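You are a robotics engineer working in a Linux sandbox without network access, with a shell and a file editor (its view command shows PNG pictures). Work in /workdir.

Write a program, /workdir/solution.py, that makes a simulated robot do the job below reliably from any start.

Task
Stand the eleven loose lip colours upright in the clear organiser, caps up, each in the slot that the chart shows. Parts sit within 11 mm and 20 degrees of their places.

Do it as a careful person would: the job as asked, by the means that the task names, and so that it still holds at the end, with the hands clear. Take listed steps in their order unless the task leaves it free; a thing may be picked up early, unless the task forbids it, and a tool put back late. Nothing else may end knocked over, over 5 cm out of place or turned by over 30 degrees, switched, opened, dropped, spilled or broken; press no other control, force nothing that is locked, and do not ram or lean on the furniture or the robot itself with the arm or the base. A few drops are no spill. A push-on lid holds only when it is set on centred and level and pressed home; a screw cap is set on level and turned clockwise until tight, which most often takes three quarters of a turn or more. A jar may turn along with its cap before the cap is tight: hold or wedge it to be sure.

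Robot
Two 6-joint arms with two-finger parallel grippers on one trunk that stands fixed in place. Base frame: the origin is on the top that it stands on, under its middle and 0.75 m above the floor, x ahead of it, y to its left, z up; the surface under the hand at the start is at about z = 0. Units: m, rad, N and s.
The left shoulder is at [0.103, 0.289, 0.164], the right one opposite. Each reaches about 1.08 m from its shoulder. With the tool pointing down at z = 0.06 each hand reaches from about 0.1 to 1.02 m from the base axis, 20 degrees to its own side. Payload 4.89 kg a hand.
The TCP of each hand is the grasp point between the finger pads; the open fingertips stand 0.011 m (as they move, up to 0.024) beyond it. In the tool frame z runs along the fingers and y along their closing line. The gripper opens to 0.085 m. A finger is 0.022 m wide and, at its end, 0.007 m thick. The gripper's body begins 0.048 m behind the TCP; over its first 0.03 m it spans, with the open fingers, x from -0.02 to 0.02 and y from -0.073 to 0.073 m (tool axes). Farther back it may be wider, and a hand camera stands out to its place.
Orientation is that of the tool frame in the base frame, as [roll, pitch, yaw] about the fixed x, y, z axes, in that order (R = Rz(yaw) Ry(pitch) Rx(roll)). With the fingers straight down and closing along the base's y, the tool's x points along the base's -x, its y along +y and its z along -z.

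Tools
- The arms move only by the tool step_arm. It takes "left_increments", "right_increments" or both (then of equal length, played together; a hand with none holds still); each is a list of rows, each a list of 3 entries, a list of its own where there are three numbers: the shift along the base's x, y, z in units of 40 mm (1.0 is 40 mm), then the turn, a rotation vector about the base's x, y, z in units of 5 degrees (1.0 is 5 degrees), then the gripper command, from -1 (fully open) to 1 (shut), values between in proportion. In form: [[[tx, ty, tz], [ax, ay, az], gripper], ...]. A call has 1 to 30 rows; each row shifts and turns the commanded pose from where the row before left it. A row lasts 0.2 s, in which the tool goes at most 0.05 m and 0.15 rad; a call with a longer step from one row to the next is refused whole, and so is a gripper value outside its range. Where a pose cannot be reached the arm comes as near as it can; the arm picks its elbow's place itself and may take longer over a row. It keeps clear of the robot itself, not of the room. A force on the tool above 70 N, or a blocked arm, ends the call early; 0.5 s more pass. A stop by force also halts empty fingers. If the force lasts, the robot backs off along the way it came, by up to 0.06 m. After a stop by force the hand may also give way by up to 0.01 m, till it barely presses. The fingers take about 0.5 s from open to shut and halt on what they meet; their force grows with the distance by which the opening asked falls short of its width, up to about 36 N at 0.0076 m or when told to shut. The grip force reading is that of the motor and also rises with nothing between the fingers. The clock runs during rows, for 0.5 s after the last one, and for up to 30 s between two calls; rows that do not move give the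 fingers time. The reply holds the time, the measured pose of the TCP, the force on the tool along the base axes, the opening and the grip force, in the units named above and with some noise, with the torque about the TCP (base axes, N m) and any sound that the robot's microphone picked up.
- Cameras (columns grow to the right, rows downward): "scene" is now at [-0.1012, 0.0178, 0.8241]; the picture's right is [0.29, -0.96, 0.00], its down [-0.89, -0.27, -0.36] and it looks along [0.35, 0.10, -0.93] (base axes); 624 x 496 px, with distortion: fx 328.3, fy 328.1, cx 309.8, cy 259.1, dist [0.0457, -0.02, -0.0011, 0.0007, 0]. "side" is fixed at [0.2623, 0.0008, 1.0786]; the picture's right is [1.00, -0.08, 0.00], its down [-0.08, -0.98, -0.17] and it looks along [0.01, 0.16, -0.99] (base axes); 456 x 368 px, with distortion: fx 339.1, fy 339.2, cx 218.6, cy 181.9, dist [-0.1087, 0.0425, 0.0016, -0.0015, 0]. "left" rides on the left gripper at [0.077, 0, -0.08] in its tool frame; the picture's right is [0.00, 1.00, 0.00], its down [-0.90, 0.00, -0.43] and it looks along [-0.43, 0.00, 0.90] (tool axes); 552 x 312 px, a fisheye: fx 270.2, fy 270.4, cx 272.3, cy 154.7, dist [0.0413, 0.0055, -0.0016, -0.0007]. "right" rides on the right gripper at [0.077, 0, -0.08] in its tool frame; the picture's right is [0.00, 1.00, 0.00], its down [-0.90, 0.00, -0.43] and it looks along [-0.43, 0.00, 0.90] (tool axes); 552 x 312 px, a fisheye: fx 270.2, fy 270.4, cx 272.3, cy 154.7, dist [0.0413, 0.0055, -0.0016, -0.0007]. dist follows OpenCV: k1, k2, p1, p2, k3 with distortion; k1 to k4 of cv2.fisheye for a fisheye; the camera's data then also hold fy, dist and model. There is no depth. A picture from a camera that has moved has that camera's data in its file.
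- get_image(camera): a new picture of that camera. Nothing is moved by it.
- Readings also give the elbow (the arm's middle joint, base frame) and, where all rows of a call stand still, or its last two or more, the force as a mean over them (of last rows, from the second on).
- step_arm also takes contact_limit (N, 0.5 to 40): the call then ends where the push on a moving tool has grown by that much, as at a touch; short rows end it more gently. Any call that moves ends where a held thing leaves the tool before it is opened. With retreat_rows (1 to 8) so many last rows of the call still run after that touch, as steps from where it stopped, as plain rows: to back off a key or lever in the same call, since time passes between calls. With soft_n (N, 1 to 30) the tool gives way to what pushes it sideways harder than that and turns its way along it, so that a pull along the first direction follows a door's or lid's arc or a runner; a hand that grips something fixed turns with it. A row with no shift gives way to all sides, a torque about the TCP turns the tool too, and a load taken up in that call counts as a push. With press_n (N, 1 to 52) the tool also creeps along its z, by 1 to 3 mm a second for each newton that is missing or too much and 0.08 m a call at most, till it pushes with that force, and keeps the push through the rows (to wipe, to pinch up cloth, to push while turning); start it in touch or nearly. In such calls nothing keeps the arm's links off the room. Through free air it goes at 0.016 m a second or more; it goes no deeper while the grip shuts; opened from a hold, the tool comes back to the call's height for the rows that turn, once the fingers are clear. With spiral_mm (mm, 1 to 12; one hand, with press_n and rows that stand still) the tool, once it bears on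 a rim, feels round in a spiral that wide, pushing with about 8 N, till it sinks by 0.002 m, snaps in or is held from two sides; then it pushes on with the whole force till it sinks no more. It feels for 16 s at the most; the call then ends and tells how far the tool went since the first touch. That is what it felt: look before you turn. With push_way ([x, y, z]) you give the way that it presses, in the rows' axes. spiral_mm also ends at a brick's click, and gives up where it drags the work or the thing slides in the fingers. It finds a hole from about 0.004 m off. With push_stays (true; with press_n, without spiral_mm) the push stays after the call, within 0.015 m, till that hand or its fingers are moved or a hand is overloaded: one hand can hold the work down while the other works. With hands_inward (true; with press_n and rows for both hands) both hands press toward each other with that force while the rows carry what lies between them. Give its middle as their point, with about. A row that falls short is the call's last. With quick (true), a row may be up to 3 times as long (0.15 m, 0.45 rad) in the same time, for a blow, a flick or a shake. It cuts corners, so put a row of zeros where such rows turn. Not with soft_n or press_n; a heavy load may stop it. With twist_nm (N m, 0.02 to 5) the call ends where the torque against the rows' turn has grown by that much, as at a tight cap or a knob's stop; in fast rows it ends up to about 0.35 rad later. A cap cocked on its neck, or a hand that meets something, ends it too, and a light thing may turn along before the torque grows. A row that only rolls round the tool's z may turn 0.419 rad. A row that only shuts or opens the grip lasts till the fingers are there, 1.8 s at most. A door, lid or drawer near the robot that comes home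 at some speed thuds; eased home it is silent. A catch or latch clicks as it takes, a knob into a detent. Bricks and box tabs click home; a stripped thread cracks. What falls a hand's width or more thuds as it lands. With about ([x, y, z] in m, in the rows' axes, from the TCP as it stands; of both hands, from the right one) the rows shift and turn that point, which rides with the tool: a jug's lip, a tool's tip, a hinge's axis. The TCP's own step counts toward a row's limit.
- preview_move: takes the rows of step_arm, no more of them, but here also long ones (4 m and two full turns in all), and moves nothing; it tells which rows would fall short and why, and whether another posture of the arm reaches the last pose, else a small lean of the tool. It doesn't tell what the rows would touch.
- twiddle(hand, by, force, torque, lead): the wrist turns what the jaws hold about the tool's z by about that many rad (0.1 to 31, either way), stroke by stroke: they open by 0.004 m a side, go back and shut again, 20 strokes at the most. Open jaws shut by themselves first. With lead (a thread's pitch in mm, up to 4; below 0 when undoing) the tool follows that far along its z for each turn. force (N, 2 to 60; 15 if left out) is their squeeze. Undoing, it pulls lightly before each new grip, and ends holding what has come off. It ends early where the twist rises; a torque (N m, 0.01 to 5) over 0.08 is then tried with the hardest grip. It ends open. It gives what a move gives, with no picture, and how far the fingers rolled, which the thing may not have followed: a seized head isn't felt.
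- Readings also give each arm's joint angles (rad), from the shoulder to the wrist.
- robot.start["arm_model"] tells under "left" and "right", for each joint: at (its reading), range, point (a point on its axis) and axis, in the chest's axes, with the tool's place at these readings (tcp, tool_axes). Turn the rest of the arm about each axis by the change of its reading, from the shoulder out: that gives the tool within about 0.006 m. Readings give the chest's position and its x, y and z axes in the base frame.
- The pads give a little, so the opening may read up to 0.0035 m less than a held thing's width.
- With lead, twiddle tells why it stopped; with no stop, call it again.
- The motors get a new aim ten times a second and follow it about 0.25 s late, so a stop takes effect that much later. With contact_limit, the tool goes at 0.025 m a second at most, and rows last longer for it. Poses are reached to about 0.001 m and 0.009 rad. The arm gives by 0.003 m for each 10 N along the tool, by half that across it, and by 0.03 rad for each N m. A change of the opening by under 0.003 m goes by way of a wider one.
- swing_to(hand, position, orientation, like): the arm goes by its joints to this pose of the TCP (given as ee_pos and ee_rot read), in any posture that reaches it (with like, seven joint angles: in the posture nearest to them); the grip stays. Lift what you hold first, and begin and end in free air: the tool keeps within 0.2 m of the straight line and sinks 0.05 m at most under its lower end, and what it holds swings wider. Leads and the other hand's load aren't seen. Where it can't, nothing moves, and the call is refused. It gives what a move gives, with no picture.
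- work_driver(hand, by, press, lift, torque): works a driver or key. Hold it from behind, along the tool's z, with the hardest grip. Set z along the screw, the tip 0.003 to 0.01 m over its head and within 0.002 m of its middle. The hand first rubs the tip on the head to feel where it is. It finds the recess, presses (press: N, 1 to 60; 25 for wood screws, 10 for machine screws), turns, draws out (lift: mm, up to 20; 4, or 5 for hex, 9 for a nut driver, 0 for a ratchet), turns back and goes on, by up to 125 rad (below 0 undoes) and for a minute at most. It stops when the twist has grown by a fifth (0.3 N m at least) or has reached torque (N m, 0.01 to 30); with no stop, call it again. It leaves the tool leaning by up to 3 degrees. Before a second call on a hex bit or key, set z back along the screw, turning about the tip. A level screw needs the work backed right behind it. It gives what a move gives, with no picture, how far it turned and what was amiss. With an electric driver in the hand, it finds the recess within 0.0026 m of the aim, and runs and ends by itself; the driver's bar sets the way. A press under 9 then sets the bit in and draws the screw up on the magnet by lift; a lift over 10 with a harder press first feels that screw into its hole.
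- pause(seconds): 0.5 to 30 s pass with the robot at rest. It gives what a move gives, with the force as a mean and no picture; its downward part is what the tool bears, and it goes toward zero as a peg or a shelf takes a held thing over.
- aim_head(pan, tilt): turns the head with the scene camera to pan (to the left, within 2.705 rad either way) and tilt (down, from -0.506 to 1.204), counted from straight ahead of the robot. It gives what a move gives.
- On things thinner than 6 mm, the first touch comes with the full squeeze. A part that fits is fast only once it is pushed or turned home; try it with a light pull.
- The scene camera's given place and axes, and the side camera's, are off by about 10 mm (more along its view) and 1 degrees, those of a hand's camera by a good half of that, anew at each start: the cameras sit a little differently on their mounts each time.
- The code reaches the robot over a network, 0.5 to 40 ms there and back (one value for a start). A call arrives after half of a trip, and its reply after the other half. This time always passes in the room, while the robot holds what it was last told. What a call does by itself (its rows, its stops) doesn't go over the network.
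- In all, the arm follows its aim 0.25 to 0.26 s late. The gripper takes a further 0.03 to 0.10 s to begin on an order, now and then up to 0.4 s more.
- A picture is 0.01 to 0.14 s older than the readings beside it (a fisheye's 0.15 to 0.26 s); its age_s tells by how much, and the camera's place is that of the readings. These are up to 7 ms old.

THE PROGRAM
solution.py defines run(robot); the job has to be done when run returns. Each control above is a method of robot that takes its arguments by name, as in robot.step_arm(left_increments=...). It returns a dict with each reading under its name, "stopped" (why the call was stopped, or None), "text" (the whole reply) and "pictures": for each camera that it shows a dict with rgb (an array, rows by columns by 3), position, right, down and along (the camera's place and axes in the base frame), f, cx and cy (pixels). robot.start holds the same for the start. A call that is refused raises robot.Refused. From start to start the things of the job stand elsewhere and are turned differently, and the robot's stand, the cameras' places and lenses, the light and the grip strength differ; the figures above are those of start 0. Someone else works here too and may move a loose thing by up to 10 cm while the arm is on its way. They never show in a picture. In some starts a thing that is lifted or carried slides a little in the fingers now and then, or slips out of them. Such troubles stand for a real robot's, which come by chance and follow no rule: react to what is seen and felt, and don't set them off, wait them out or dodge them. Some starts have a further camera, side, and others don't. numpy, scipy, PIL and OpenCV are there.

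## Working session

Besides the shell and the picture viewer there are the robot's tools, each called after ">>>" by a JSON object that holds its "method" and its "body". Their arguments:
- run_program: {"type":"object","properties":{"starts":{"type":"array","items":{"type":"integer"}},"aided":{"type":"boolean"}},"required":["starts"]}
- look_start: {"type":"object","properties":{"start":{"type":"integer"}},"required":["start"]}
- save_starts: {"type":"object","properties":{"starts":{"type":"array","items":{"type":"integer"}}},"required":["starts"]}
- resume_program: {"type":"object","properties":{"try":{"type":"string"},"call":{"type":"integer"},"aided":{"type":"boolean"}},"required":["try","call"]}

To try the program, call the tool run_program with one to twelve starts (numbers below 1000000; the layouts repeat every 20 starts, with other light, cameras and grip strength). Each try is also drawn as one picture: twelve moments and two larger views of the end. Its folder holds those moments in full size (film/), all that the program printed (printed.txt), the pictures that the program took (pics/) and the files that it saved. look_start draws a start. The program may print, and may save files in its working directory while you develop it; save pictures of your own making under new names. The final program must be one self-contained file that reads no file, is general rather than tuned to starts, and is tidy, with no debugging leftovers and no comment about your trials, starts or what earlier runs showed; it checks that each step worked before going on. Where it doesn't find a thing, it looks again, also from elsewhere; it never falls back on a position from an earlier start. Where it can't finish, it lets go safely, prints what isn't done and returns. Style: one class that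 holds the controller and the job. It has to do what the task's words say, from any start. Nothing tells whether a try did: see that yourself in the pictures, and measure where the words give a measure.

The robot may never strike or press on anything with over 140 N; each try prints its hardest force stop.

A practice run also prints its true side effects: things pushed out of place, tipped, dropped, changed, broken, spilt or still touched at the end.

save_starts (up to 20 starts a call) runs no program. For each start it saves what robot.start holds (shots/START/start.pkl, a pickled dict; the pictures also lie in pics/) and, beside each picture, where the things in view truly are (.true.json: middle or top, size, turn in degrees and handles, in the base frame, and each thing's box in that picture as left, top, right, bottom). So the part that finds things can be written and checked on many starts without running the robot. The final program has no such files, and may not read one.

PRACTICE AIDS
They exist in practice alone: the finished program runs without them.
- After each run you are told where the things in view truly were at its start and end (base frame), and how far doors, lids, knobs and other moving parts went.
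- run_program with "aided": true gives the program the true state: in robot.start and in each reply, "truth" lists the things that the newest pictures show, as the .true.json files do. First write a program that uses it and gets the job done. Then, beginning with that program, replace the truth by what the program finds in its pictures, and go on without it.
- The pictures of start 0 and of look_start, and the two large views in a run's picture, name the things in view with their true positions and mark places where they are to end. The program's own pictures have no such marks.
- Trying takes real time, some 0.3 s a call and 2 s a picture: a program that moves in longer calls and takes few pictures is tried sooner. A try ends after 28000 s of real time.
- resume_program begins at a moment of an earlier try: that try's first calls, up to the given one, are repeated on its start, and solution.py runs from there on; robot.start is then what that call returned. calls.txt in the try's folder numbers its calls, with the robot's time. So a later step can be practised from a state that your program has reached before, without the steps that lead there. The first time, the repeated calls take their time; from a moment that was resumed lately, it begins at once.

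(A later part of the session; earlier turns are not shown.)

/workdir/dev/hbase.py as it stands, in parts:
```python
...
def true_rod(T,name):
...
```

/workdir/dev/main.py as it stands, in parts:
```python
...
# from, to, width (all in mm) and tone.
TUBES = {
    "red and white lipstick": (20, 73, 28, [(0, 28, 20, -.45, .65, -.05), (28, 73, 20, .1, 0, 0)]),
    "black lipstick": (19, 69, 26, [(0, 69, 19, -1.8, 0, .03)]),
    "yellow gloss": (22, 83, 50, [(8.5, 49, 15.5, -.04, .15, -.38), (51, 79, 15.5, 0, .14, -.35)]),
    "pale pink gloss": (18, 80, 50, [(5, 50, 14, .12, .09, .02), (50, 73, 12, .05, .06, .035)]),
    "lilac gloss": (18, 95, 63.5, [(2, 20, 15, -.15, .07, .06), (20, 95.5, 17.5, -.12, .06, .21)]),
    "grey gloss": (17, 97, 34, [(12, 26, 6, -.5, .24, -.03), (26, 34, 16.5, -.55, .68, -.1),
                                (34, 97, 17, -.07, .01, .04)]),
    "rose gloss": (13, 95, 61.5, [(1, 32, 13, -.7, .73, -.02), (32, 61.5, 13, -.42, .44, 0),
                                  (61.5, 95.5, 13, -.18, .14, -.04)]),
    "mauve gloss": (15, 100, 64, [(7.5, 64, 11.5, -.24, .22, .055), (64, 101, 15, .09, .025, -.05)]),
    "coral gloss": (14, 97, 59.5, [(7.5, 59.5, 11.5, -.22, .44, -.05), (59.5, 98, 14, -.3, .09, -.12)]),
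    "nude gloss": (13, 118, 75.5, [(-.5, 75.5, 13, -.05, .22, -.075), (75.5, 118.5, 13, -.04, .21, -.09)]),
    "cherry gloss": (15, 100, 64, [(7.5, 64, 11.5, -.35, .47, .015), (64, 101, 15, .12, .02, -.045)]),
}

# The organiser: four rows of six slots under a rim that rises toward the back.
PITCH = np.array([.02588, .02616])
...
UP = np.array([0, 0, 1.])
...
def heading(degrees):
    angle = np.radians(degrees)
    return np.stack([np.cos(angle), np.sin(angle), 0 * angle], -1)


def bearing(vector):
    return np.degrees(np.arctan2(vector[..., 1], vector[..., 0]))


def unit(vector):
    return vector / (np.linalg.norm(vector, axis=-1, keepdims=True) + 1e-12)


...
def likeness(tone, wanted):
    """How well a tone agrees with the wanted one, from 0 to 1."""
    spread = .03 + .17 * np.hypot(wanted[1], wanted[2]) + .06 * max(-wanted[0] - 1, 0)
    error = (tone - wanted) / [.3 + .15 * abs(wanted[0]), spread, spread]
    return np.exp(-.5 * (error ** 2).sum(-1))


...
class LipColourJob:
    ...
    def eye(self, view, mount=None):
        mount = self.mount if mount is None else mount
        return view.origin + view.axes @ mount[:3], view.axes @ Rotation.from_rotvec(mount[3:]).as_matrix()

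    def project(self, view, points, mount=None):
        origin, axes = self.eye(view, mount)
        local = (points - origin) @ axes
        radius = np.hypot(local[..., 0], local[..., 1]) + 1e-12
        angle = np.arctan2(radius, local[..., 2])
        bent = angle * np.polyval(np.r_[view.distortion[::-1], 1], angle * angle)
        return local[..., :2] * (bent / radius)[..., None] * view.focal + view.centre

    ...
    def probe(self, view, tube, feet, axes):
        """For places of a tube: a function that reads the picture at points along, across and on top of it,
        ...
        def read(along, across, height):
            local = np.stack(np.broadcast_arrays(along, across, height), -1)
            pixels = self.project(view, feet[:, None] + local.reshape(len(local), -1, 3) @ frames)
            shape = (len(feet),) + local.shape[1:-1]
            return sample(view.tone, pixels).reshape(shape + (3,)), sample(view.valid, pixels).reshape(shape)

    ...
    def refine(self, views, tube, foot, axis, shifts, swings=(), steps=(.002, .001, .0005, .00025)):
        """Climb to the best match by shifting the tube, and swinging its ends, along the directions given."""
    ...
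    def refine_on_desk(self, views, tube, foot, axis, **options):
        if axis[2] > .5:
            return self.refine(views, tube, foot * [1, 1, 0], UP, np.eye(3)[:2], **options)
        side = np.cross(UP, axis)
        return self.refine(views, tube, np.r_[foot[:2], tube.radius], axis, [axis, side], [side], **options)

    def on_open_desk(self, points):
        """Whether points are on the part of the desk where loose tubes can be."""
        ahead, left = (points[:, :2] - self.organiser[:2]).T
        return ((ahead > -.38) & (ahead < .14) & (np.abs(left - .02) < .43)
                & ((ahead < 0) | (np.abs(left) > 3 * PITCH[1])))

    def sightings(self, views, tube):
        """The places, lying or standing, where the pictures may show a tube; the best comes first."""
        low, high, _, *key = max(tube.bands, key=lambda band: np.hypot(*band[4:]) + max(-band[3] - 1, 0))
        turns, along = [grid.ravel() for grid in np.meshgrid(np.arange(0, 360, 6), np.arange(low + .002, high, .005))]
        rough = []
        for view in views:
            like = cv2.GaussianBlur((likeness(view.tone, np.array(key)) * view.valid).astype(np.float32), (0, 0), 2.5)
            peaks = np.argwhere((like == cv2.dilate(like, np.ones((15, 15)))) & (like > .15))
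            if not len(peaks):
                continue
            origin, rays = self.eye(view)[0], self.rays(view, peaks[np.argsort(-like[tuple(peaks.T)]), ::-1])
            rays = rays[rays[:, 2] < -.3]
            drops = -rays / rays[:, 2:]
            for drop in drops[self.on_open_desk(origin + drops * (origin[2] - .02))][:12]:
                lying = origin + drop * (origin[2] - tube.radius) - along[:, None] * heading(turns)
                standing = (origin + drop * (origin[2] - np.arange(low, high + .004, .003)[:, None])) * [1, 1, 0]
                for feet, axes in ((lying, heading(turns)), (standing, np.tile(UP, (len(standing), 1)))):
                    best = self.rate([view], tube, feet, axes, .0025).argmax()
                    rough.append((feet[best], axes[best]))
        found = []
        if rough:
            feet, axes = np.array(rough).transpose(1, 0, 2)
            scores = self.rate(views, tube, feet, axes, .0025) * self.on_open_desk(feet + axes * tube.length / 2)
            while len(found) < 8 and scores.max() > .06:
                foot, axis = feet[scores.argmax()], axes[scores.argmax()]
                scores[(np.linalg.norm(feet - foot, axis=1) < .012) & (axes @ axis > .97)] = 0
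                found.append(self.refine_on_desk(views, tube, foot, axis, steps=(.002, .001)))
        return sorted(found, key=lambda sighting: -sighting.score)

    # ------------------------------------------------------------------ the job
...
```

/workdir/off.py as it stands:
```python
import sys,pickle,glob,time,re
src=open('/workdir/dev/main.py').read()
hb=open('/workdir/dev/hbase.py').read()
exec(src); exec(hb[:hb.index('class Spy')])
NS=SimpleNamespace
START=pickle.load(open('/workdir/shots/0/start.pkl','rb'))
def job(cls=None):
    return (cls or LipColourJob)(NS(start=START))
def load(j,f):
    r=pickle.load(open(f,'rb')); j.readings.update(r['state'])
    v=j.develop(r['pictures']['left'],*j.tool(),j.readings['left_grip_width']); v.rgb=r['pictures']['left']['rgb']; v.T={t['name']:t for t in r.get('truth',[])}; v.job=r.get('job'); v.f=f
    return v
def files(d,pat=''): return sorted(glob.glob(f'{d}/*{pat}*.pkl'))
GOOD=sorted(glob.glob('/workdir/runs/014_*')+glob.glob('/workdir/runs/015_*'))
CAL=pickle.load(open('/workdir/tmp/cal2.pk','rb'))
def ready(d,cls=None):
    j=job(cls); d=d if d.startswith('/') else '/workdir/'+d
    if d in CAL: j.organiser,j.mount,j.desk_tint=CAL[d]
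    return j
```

View /workdir/tmp/a.png

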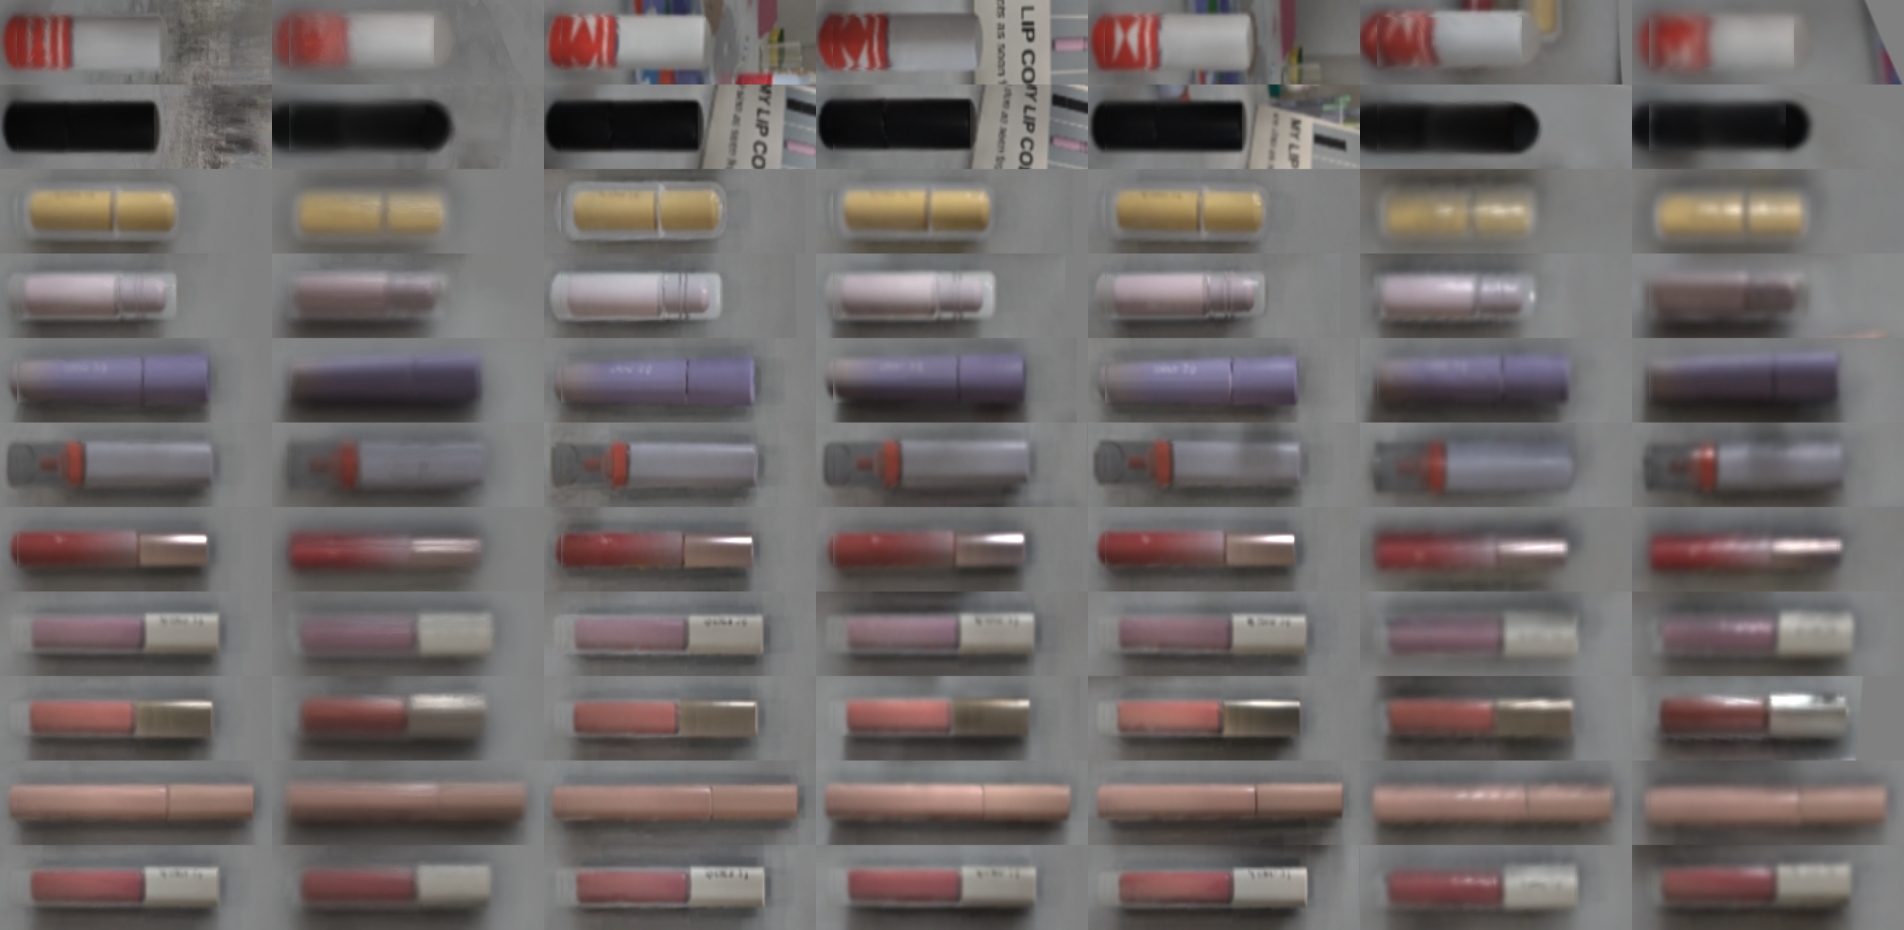

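```bash
cd /workdir && cat > t.py <<'E'
from off import *
np.set_printoptions(linewidth=250,precision=2,suppress=True)
D=pickle.load(open('tmp/strips.pk','rb')); j=job()
S=np.arange(-8,128,.5); A=np.arange(-16,16.1,.5)
cuts={'red':[0,28,73],'black':[0,26,69],'yellow':[8.5,49,51,79],'pale':[5,50,73],'lilac':[2,10,20,63,95],'grey':[1,12,20,26,34,97],'rose':[1,25,45,61.5,95],'mauve':[7.5,63,100],'coral':[7.5,59.5,97],'nude':[0,75,118],'cherry':[7.5,63,100]}
for t in j.tubes:
    L=D[t.name]; n=t.name.split()[0]; X=np.array([x[3] for x in L]); own=np.array([x[1] for x in L]); c=cuts[n]
    for a,b in zip(c,c[1:]):
        w=t.bands[np.argmin(abs((t.bands[:,0]+t.bands[:,1])/2-(a+b)/2e3)),2]*1e3/2-1.5
        Y=X[:,[np.argmin(abs(A-q)) for q in(-w,0,w)]].mean(1)[:,(S>a+1)&(S<b-1)] if b-a>2 else X[:,32][:,(S>a)&(S<b)]
        print('%-7s %5.1f %5.1f own'%(n,a,b),Y[own].mean((0,1)),Y[own].std((0,1)),' far',Y[~own].mean((0,1)),Y[~own].std((0,1)), 'sd of mean',Y.mean(1).std(0))
    M=np.median(X[own],0); ch=np.hypot(M[...,1],M[...,2])+.3*abs(M[...,0])
    g=np.abs(np.diff(M[28:37].mean(0)*[.3,1,1],axis=0)).sum(1); pk=[i for i in range(2,len(g)-2) if g[i]==g[i-2:i+3].max() and g[i]>.012]
    print('     edges along',[(float(S[i]+.25),round(float(g[i]),2)) for i in pk])
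E
python t.py
```

```text
red       0.0  28.0 own [-0.41  0.59 -0.05] [0.2  0.17 0.02]  far [-0.29  0.46 -0.03] [0.12 0.08 0.01] sd of mean [0.09 0.08 0.01]
red      28.0  73.0 own [ 0.02  0.01 -0.  ] [0.11 0.01 0.01]  far [ 0.17  0.02 -0.  ] [0.08 0.04 0.01] sd of mean [0.11 0.01 0.  ]
     edges along [(-6.25, 0.2), (0.25, 0.32), (5.25, 0.18), (8.25, 0.2), (13.25, 0.21), (17.25, 0.23), (20.25, 0.24), (23.25, 0.25), (26.75, 0.23), (71.25, 0.02), (72.75, 0.03), (78.25, 0.02), (81.25, 0.02), (87.25, 0.02), (90.75, 0.02), (94.25, 0.02), (96.25, 0.03), (103.25, 0.02), (106.25, 0.02), (111.25, 0.01), (118.25, 0.01)]
black     0.0  26.0 own [-1.62  0.01  0.02] [0.11 0.02 0.02]  far [-1.21 -0.01  0.02] [0.09 0.02 0.01] sd of mean [0.23 0.02 0.01]
black    26.0  69.0 own [-1.64  0.01  0.03] [0.13 0.03 0.02]  far [-1.17  0.01  0.02] [0.13 0.02 0.02] sd of mean [0.25 0.02 0.02]
     edges along [(-5.75, 0.12), (0.25, 0.03), (5.75, 0.01), (25.75, 0.03), (38.25, 0.01), (52.75, 0.01), (68.75, 0.23), (71.25, 0.09), (88.25, 0.02), (90.75, 0.03), (93.75, 0.02), (97.25, 0.01), (101.25, 0.02), (103.75, 0.02), (114.75, 0.01), (119.25, 0.01), (125.75, 0.01)]
yellow    8.5  49.0 own [-0.08  0.14 -0.29] [0.04 0.01 0.02]  far [-0.05  0.11 -0.24] [0.07 0.02 0.05] sd of mean [0.05 0.02 0.04]
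yellow   49.0  51.0 own [-0.02  0.11 -0.21] [0.04 0.01 0.05]  far [ 0.01  0.09 -0.19] [0.12 0.02 0.05] sd of mean [0.1  0.02 0.05]
yellow   51.0  79.0 own [-0.05  0.14 -0.3 ] [0.03 0.01 0.03]  far [ 0.01  0.09 -0.2 ] [0.07 0.03 0.06] sd of mean [0.06 0.03 0.06]
     edges along [(0.25, 0.04), (6.75, 0.09), (47.25, 0.07), (50.75, 0.06), (75.75, 0.02), (79.25, 0.08)]
pale      5.0  50.0 own [0.05 0.09 0.01] [0.07 0.01 0.01]  far [-0.13  0.11  0.01] [0.17 0.02 0.02] sd of mean [0.17 0.02 0.01]
pale     50.0  73.0 own [0.   0.08 0.03] [0.06 0.01 0.01]  far [-0.17  0.08  0.02] [0.18 0.02 0.02] sd of mean [0.17 0.02 0.01]
     edges along [(0.25, 0.05), (4.75, 0.02), (49.25, 0.02), (51.25, 0.02), (74.75, 0.03), (79.75, 0.05)]
lilac     2.0  10.0 own [-0.23  0.08  0.01] [0.05 0.01 0.01]  far [-0.44  0.09  0.  ] [0.14 0.02 0.01] sd of mean [0.15 0.02 0.01]
lilac    10.0  20.0 own [-0.24  0.08  0.09] [0.06 0.01 0.02]  far [-0.47  0.09  0.08] [0.16 0.02 0.02] sd of mean [0.18 0.02 0.01]
lilac    20.0  63.0 own [-0.26  0.07  0.17] [0.06 0.01 0.01]  far [-0.51  0.08  0.15] [0.16 0.02 0.02] sd of mean [0.18 0.02 0.02]
lilac    63.0  95.0 own [-0.26  0.08  0.2 ] [0.05 0.01 0.01]  far [-0.51  0.08  0.17] [0.16 0.02 0.02] sd of mean [0.18 0.01 0.02]
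     edges along [(-3.25, 0.02), (0.25, 0.07), (63.75, 0.05), (94.75, 0.03), (97.25, 0.07), (100.75, 0.01)]
grey      1.0  12.0 own [-0.38  0.02  0.01] [0.05 0.01 0.01]  far [-0.44  0.03  0.01] [0.29 0.04 0.01] sd of mean [0.25 0.01 0.01]
grey     12.0  20.0 own [-0.55  0.29 -0.04] [0.05 0.03 0.01]  far [-0.57  0.2  -0.02] [0.21 0.06 0.02] sd of mean [0.17 0.07 0.02]
grey     20.0  26.0 own [-0.45  0.28 -0.05] [0.05 0.05 0.02]  far [-0.58  0.28 -0.04] [0.29 0.08 0.03] sd of mean [0.25 0.07 0.03]
grey     26.0  34.0 own [-0.48  0.54 -0.1 ] [0.05 0.07 0.02]  far [-0.6   0.48 -0.06] [0.26 0.11 0.03] sd of mean [0.23 0.08 0.03]
grey     34.0  97.0 own [-0.13  0.02  0.03] [0.05 0.01 0.01]  far [-0.27  0.02  0.05] [0.27 0.02 0.02] sd of mean [0.15 0.01 0.02]
     edges along [(-4.75, 0.03), (0.25, 0.04), (12.25, 0.06), (19.75, 0.02), (22.75, 0.03), (26.25, 0.08), (33.25, 0.16), (98.75, 0.03), (101.75, 0.02)]
rose      1.0  25.0 own [-0.58  0.58 -0.02] [0.05 0.03 0.02]  far [-0.49  0.5   0.01] [0.19 0.15 0.02] sd of mean [0.17 0.13 0.02]
rose     25.0  45.0 own [-0.45  0.46 -0.02] [0.07 0.07 0.02]  far [-0.41  0.4   0.02] [0.1  0.09 0.03] sd of mean [0.07 0.05 0.03]
rose     45.0  61.5 own [-0.27  0.23 -0.01] [0.06 0.05 0.02]  far [-0.23  0.19  0.02] [0.07 0.05 0.02] sd of mean [0.06 0.03 0.03]
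rose     61.5  95.0 own [-0.11  0.14 -0.06] [0.1  0.02 0.03]  far [-0.11  0.1  -0.01] [0.07 0.02 0.03] sd of mean [0.07 0.03 0.03]
     edges along [(-2.75, 0.15), (0.25, 0.38), (27.75, 0.01), (33.25, 0.01), (36.25, 0.01), (46.25, 0.01), (59.75, 0.06), (61.75, 0.07), (94.75, 0.07), (96.25, 0.05), (99.75, 0.02)]
mauve     7.5  63.0 own [-0.15  0.2   0.05] [0.05 0.02 0.02]  far [-0.2   0.18  0.06] [0.11 0.03 0.02] sd of mean [0.09 0.03 0.02]
mauve    63.0 100.0 own [ 0.04  0.04 -0.06] [0.05 0.01 0.01]  far [ 0.03  0.02 -0.04] [0.1  0.02 0.02] sd of mean [0.08 0.01 0.01]
     edges along [(7.75, 0.05), (64.25, 0.08), (101.25, 0.06), (105.25, 0.02)]
coral     7.5  59.5 own [-0.19  0.39 -0.05] [0.06 0.03 0.01]  far [-0.46  0.37 -0.04] [0.15 0.05 0.02] sd of mean [0.17 0.03 0.01]
coral    59.5  97.0 own [-0.14  0.08 -0.11] [0.08 0.01 0.02]  far [-0.16  0.06 -0.06] [0.12 0.02 0.02] sd of mean [0.09 0.02 0.03]
     edges along [(6.75, 0.09), (57.25, 0.05), (59.75, 0.06), (96.75, 0.08), (102.25, 0.02)]
nude      0.0  75.0 own [-0.06  0.21 -0.08] [0.06 0.01 0.01]  far [-0.25  0.21 -0.07] [0.19 0.02 0.01] sd of mean [0.18 0.01 0.01]
nude     75.0 118.0 own [-0.09  0.2  -0.1 ] [0.06 0.01 0.01]  far [-0.24  0.19 -0.08] [0.16 0.01 0.01] sd of mean [0.15 0.01 0.01]
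     edges along [(-4.25, 0.05), (0.25, 0.06), (74.75, 0.02), (76.75, 0.02), (118.25, 0.09), (122.25, 0.02)]
cherry    7.5  63.0 own [-0.3  0.4  0. ] [0.06 0.05 0.02]  far [-0.47  0.37  0.01] [0.25 0.08 0.02] sd of mean [0.19 0.05 0.02]
cherry   63.0 100.0 own [ 0.04  0.03 -0.05] [0.05 0.01 0.01]  far [-0.07  0.03 -0.05] [0.17 0.01 0.01] sd of mean [0.15 0.01 0.01]
     edges along [(7.75, 0.1), (53.25, 0.01), (61.75, 0.07), (64.25, 0.1), (101.75, 0.06), (104.75, 0.02)]
```

```bash
cd /workdir && python - <<'E'
s=open('dev/main.py').read()
old=s[s.index("TUBES = {"):s.index("# The organiser: four rows")]
new='''TUBES = {
    "red and white lipstick": (20, 73, 28, [(0, 28, 20, -.35, .53, -.04), (28, 73, 20, .08, .01, 0)]),
    "black lipstick": (19, 69, 26, [(0, 69, 19, -1.4, 0, .02)]),
    "yellow gloss": (22, 83, 49, [(7, 49, 15.5, -.06, .13, -.28), (49, 79, 15.5, -.03, .12, -.27)]),
    "pale pink gloss": (18, 80, 50, [(5, 50, 14, 0, .1, .01), (50, 75, 12, -.05, .08, .03)]),
    "lilac gloss": (18, 95, 63.5, [(0, 17, 15, -.3, .085, .04), (17, 95, 17.5, -.35, .075, .18)]),
    "grey gloss": (17, 97, 34, [(12, 26, 6, -.52, .26, -.04), (26, 33.5, 16.5, -.52, .52, -.08),
                                (33.5, 97, 17, -.18, .02, .04)]),
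    "rose gloss": (13, 95, 61.5, [(0, 38, 13, -.5, .53, -.01), (38, 61.5, 13, -.29, .26, 0),
                                  (61.5, 95, 13, -.11, .12, -.04)]),
    "mauve gloss": (15, 100, 64, [(7.5, 64, 11.5, -.18, .19, .055), (64, 101, 15, .04, .03, -.05)]),
    "coral gloss": (14, 97, 59.5, [(7, 59, 11.5, -.3, .38, -.045), (59, 97, 14, -.15, .07, -.09)]),
    "nude gloss": (13, 118, 75.5, [(0, 75.5, 13, -.13, .21, -.075), (75.5, 118, 13, -.14, .2, -.09)]),
    "cherry gloss": (15, 100, 64, [(7.5, 64, 11.5, -.37, .41, .005), (64, 101, 15, .02, .03, -.05)]),
}

'''
s=s.replace(old,new)
old=s[s.index("    def on_open_desk(self"):s.index("    def sightings(self")]
new='''    def on_open_desk(self, points):
        """Whether points are on the part of the desk where loose tubes can be."""
        ahead, left = (points[:, :2] - self.organiser[:2]).T
        from_base = np.hypot(points[:, 0] - self.base[0], np.abs(points[:, 1]) - self.base[1])
        return ((ahead > -.38) & (ahead < .14) & (np.abs(left - .02) < .4) & (from_base > .11)
                & ((ahead < 0) | (np.abs(left) > 3 * PITCH[1])))

'''
s=s.replace(old,new)
s=s.replace("spread = .03 + .17 * np.hypot(wanted[1], wanted[2]) + .06 * max(-wanted[0] - 1, 0)\n    error = (tone - wanted) / [.3 + .15 * abs(wanted[0]), spread, spread]",
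"colour = np.abs(wanted[1:])\n    error = (tone - wanted) / np.r_[.25 + .15 * abs(wanted[0]), .025 + .16 * colour + .04 * colour.max() - .02 * wanted[0]]")
s=s.replace("scores[(np.linalg.norm(feet - foot, axis=1) < .012) & (axes @ axis > .97)] = 0\n                found.append(self.refine_on_desk(views, tube, foot, axis, steps=(.002, .001)))",
"found.append(self.refine_on_desk(views, tube, foot, axis, steps=(.002, .001)))\n                for foot, axis in ((foot, axis), (found[-1].foot, found[-1].axis)):\n                    scores[(np.linalg.norm(feet - foot, axis=1) < .015) & (axes @ axis > .96)] = 0")
open('dev/main.py','w').write(s)
E
cat > t_sight.py <<'E'
from off import *
from multiprocessing import Pool
cv2.setNumThreads(1)
def one(d):
    j=ready(d); F=files(d); V=[load(j,f) for f in F[:4]+[F[9]]]; T={}
    for f in F: T.update({t['name']:t for t in pickle.load(open(f,'rb'))['truth']})
    truth={t.name:true_rod(T,t.name) for t in j.tubes}; mid={t.name:truth[t.name][0]+truth[t.name][1]*t.length/2 for t in j.tubes}; out={}
    for t in j.tubes:
        S=j.sightings(V,t); good=(0,0); tube=(0,''); junk=(0,'')
        for s in S:
            n=min(mid,key=lambda n:np.linalg.norm(mid[n]-s.middle)); e=np.linalg.norm(mid[n]-s.middle)
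            if n==t.name and e<.006 and abs(s.axis@truth[n][1])>.99: good=max(good,(s.score,e))
            elif n!=t.name and e<.015: tube=max(tube,(s.score,n[:3]))
            elif not(n==t.name and e<.04): junk=max(junk,(s.score,'%.2f,%.2f%s'%(*s.middle[:2],'U' if s.axis[2]>.5 else 'L')))
        out[t.name]=good,tube,junk
    return out
with Pool(2) as p: R=p.map(one,GOOD)
for n in R[0]:
    print('%-7s true'%n.split()[0],' '.join('%.2f'%r[n][0][0] for r in R),'maxerr %.1f'%(1e3*max(r[n][0][1] for r in R)))
    print('        tube',' '.join('%.2f'%r[n][1][0] for r in R),max(r[n][1] for r in R)[1])
    print('        junk',' '.join('%.2f'%r[n][2][0] for r in R),max(r[n][2] for r in R)[1])
E
OMP_NUM_THREADS=1 python t_sight.py
```

```text
red     true 0.51 0.51 0.36 0.41 0.34 0.45 0.40 0.47 0.34 0.44 maxerr 2.6
        tube 0.00 0.00 0.00 0.00 0.00 0.00 0.00 0.00 0.00 0.00 
        junk 0.22 0.18 0.21 0.16 0.23 0.24 0.19 0.18 0.19 0.18 0.41,0.22L
black   true 0.44 0.46 0.45 0.58 0.43 0.52 0.40 0.44 0.41 0.42 maxerr 1.6
        tube 0.00 0.00 0.00 0.00 0.00 0.00 0.00 0.00 0.00 0.00 
        junk 0.00 0.11 0.18 0.11 0.19 0.13 0.00 0.12 0.10 0.00 0.27,0.01L
yellow  true 0.49 0.40 0.46 0.40 0.46 0.52 0.49 0.53 0.41 0.55 maxerr 2.5
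        tube 0.00 0.00 0.00 0.00 0.00 0.00 0.00 0.00 0.00 0.00 
        junk 0.14 0.12 0.19 0.09 0.07 0.14 0.10 0.09 0.07 0.13 0.24,0.22U
pale    true 0.43 0.43 0.41 0.38 0.38 0.42 0.45 0.43 0.45 0.41 maxerr 2.7
        tube 0.16 0.23 0.24 0.32 0.21 0.19 0.26 0.23 0.30 0.30 ros
        junk 0.22 0.24 0.24 0.19 0.27 0.26 0.18 0.17 0.16 0.18 0.21,0.16L
lilac   true 0.39 0.53 0.40 0.43 0.45 0.43 0.49 0.47 0.49 0.46 maxerr 2.7
        tube 0.00 0.00 0.00 0.00 0.00 0.00 0.00 0.00 0.00 0.00 
        junk 0.09 0.11 0.10 0.11 0.08 0.09 0.09 0.10 0.11 0.09 0.15,-0.24U
grey    true 0.52 0.46 0.44 0.41 0.39 0.48 0.46 0.43 0.45 0.46 maxerr 1.3
        tube 0.14 0.13 0.13 0.13 0.14 0.15 0.16 0.11 0.15 0.00 cor
        junk 0.15 0.15 0.14 0.15 0.16 0.16 0.17 0.20 0.15 0.15 0.25,0.26L
rose    true 0.43 0.30 0.35 0.30 0.48 0.41 0.45 0.45 0.42 0.43 maxerr 2.0
        tube 0.17 0.21 0.16 0.18 0.19 0.17 0.17 0.20 0.19 0.18 cor
        junk 0.09 0.10 0.11 0.11 0.10 0.11 0.11 0.14 0.12 0.09 0.28,-0.13L
mauve   true 0.57 0.51 0.49 0.47 0.50 0.51 0.53 0.50 0.50 0.52 maxerr 1.3
        tube 0.28 0.36 0.23 0.35 0.29 0.25 0.25 0.25 0.26 0.25 che
        junk 0.14 0.16 0.14 0.14 0.15 0.16 0.17 0.17 0.13 0.14 0.21,0.19L
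coral   true 0.57 0.51 0.53 0.43 0.50 0.57 0.48 0.51 0.53 0.59 maxerr 2.9
        tube 0.25 0.23 0.26 0.26 0.24 0.24 0.25 0.29 0.28 0.27 che
        junk 0.11 0.12 0.16 0.11 0.11 0.12 0.11 0.13 0.11 0.11 0.22,0.19L
nude    true 0.53 0.55 0.49 0.51 0.49 0.52 0.51 0.50 0.49 0.55 maxerr 1.9
        tube 0.09 0.00 0.09 0.07 0.10 0.07 0.00 0.09 0.10 0.08 cor
        junk 0.07 0.08 0.09 0.09 0.07 0.07 0.08 0.08 0.11 0.22 0.28,-0.12L
cherry  true 0.50 0.50 0.46 0.48 0.49 0.53 0.54 0.53 0.53 0.58 maxerr 1.9
        tube 0.26 0.35 0.26 0.35 0.31 0.30 0.28 0.27 0.32 0.29 cor
        junk 0.17 0.15 0.15 0.17 0.17 0.16 0.21 0.17 0.16 0.15 0.25,-0.21L
```

```bash
cd /workdir && python - <<'E'
s=open('dev/main.py').read()
new='''    def seam_strength(self, view, tube, sighting):
        """How plainly a line crosses the tube where the seam under its cap should be."""
        read = self.probe(view, tube, sighting.foot[None], sighting.axis[None])[0]
        across = tube.radius * np.linspace(-.6, .6, 7)
        along = tube.seam + np.arange(-.004, .0041, .0005)[None, :, None]
        grey = read(along, across, np.sqrt(tube.radius ** 2 - across ** 2))[0][0, :, :, 0].mean(1)
        return np.abs(grey[3:-3] - (grey[:-6] + grey[6:]) / 2).max()

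    def on_open_desk(self'''
s=s.replace("    def on_open_desk(self",new)
open('dev/main.py','w').write(s)
E
cat > t.py <<'E'
from off import *
np.set_printoptions(linewidth=250,precision=2,suppress=True)
rng=np.random.default_rng(0); R={}
for d in GOOD:
    j=ready(d); F=files(d); T={}
    for f in F: T.update({t['name']:t for t in pickle.load(open(f,'rb'))['truth']})
    for t in j.tubes:
        V=[load(j,f) for f in files(d,'_'+t.name.split()[0]+'_')]
        if not V: continue
        foot,axis=true_rod(T,t.name); f0=foot+rng.normal(0,.002,3); a0=axis if axis[2]>.5 else heading(bearing(axis)+rng.normal(0,2))
        s=j.refine_on_desk(V,t,f0,a0); e=(s.middle-foot-axis*t.length/2)*1e3
        if axis[2]>.5: R.setdefault(t.name,[]).append([s.score,e[0],e[1],0,0,j.seam_strength(V[0],t,s),j.seam_strength(V[0],t,NS(foot=s.foot+UP*t.length,axis=-UP))]); continue
        r=j.refine_on_desk(V,t,s.foot+s.axis*t.length,-s.axis)
        R.setdefault(t.name,[]).append([s.score,e@axis,e@np.cross(UP,axis),(bearing(s.axis)-bearing(axis)+180)%360-180,r.score,j.seam_strength(V[0],t,s),j.seam_strength(V[0],t,r)])
for n,X in R.items():
    X=np.array(X); print('%-7s'%n.split()[0],'score %.2f-%.2f'%(X[:,0].min(),X[:,0].max()),'mean',X[:,1:4].mean(0),'sd',X[:,1:4].std(0),'rev ratio %.2f'%(X[:,4]/X[:,0]).max(),'seam min %.3f rev max %.3f'%(X[:,5].min(),X[:,6].max()), 'min ratio %.1f'%(X[:,5]/X[:,6]).min())
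E
python t.py
```

```text
red     score 0.47-0.65 mean [-1.12 -1.13  0.  ] sd [0.6  1.08 0.  ] rev ratio 0.00 seam min 0.161 rev max 0.005 min ratio 42.7
black   score 0.66-0.77 mean [-0.66 -0.3   0.  ] sd [0.72 0.47 0.  ] rev ratio 0.00 seam min 0.023 rev max 0.024 min ratio 2.0
yellow  score 0.69-0.80 mean [-1.04  0.17 -0.22] sd [0.4  0.48 0.57] rev ratio 0.99 seam min 0.103 rev max 0.014 min ratio 9.4
pale    score 0.37-0.65 mean [-1.73 -0.08 -0.76] sd [0.38 0.73 1.44] rev ratio 0.92 seam min 0.037 rev max 0.004 min ratio 13.0
lilac   score 0.45-0.56 mean [1.28 0.05 0.5 ] sd [0.4  0.53 0.43] rev ratio 0.52 seam min 0.103 rev max 0.015 min ratio 10.1
grey    score 0.51-0.65 mean [-0.82  0.02 -0.31] sd [0.4  0.57 0.61] rev ratio 0.11 seam min 0.126 rev max 0.007 min ratio 28.9
rose    score 0.41-0.69 mean [0.55 0.68 0.11] sd [0.47 0.92 1.4 ] rev ratio 0.14 seam min 0.051 rev max 0.013 min ratio 8.9
mauve   score 0.63-0.77 mean [-0.25  0.26 -0.12] sd [0.28 0.28 0.36] rev ratio 0.41 seam min 0.151 rev max 0.070 min ratio 2.2
coral   score 0.61-0.74 mean [-0.13 -0.08 -0.72] sd [0.31 0.23 0.63] rev ratio 0.14 seam min 0.053 rev max 0.007 min ratio 8.1
nude    score 0.65-0.73 mean [ 0.08  0.13 -0.13] sd [0.3  0.41 0.4 ] rev ratio 0.99 seam min 0.034 rev max 0.005 min ratio 12.8
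cherry  score 0.62-0.80 mean [-0.43  0.16 -0.17] sd [0.43 0.25 0.21] rev ratio 0.36 seam min 0.133 rev max 0.083 min ratio 2.1
```

```bash
cd /workdir && python - <<'E'
s=open('dev/main.py').read()
s=s.replace("[(7, 49, 15.5, -.06, .13, -.28), (49, 79, 15.5, -.03, .12, -.27)]","[(6, 48, 15.5, -.06, .13, -.28), (48, 78, 15.5, -.03, .12, -.27)]")
s=s.replace("[(5, 50, 14, 0, .1, .01), (50, 75, 12, -.05, .08, .03)]","[(3.5, 48.5, 14, 0, .1, .01), (48.5, 73.5, 12, -.05, .08, .03)]")
s=s.replace("[(0, 17, 15, -.3, .085, .04), (17, 95, 17.5, -.35, .075, .18)]","[(1, 18, 15, -.3, .085, .04), (18, 96, 17.5, -.35, .075, .18)]")
s=s.replace("[(12, 26, 6, -.52, .26, -.04), (26, 33.5, 16.5, -.52, .52, -.08),\n                                (33.5, 97, 17,","[(11, 25.5, 6, -.52, .26, -.04), (25.5, 33, 16.5, -.52, .52, -.08),\n                                (33, 96.5, 17,")
open('dev/main.py','w').write(s)
E
cp t.py t_hover.py; cat > t.py <<'E'
from off import *
np.set_printoptions(linewidth=250,precision=1,suppress=True)
ims=[]
for d in GOOD:
    j=ready(d); F=files(d); T={}
    for f in F: T.update({t['name']:t for t in pickle.load(open(f,'rb'))['truth']})
    for t in j.tubes[:2]:
        V=[load(j,f) for f in files(d,'_'+t.name.split()[0]+'_')]
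        foot,axis=true_rod(T,t.name); s=j.refine_on_desk(V,t,foot,axis); o=[]
        for v in V:
            f=unit((foot-j.eye(v)[0])*[1,1,0]); side=np.cross(UP,f); r=j.refine([v],t,foot,axis,[side]); r2=j.refine([v],t,foot,axis,[f,side]); o+=[bearing(f),(r.foot-foot)@side*1e3,(r2.foot-foot)@f*1e3]
            if t is j.tubes[0]:
                im=cv2.resize(v.rgb[:,:,::-1],None,fx=4,fy=4,interpolation=cv2.INTER_CUBIC)
                for h in (0,t.length):
                    for q in j.project(v,foot+UP*h+heading(np.arange(0,360,20.))*t.radius): cv2.circle(im,tuple((q*4+1.5).astype(int)),1,(0,255,0),-1)
                c=(j.project(v,foot+UP*.04)*4).astype(int); ims.append(im[max(c[1]-240,0):,c[0]-90:c[0]+90][:480])
        print(d[-2:],t.name[:3],foot*1e3,(s.foot-foot)[:2]*1e3,np.array(o))
cv2.imwrite('tmp/a.png',np.vstack([np.hstack(ims[:10]),np.hstack(ims[10:20])]))
E
python t.py
```

```text
16 red [363. 251.   0.] [-0.5 -1.3] [40.6 -0.2 -1.5 80.5  0.2 -0. ]
16 bla [285. -27.   0.] [-1.2 -0.3] [-39.7   0.7  -1.   39.9   1.   -2.2]
17 red [222. 131.   0.] [-1.3 -0.5] [39.8 -0.2 -1.7 -0.4 -1.2 -0.2]
17 bla [249. -29.   0.] [-1.5  0.5] [-40.   -0.7  -2.2  39.9   1.2  -1.5]
22 red [318. 208.   0.] [-1.2 -2.5] [40.8 -1.  -3.  81.1  0.7 -3.2]
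22 bla [241. -24.   0.] [0.5 0.3] [-39.    0.7  -2.   42.1  -0.2  -0.5]
23 red [270. 160.   0.] [-1.8  0.3] [40.1 -0.5 -1.2 -1.4  0.7 -2.2]
23 bla [127. -24.   0.] [ 0.3 -0.5] [-40.4  -0.2   2.2  39.5  -0.5   0. ]
24 red [350. 132.   0.] [-2. -1.] [39.7 -1.5 -2.7 -0.7 -1.  -2.2]
24 bla [266. -14.   0.] [-0.8 -0.5] [-40.5  -0.7  -2.   39.1  -0.2  -1. ]
26 red [418. 249.   0.] [-1. -2.] [41.1 -0.5 -2.7 81.4  0.5 -2.2]
26 bla [232. -21.   0.] [-0.5 -1. ] [-38.9   0.5  -0.5  41.3  -0.7  -2. ]
27 red [414. 187.   0.] [-1.5  0.8] [40.1 -0.5 -0.2 -0.2  0.7 -3.2]
27 bla [288.  -8.   0.] [-1.8  0.3] [-40.8  -1.2  -2.2  39.5  -0.5  -1. ]
28 red [343.  64.   0.] [-1.2 -1.5] [39.5 -0.2 -2.2  0.1 -1.5 -0.7]
28 bla [239. -58.   0.] [ 0. -1.] [-40.3   0.2  -0.5  39.8  -1.7  -0.5]
29 red [326. 151.   0.] [-1.3 -2. ] [39.  -0.5 -3.  -2.  -1.7 -1.5]
29 bla [270. -68.   0.] [-0.5  0. ] [-41.2   0.7  -1.2  38.5   0.2  -0.2]
30 red [408. 260.   0.] [-0.3 -2. ] [40.  -1.5 -2.2 79.8 -0.5 -3. ]
30 bla [296.   4.   0.] [-0.7 -0.7] [-40.2   0.7   0.   40.    0.   -1.2]
```

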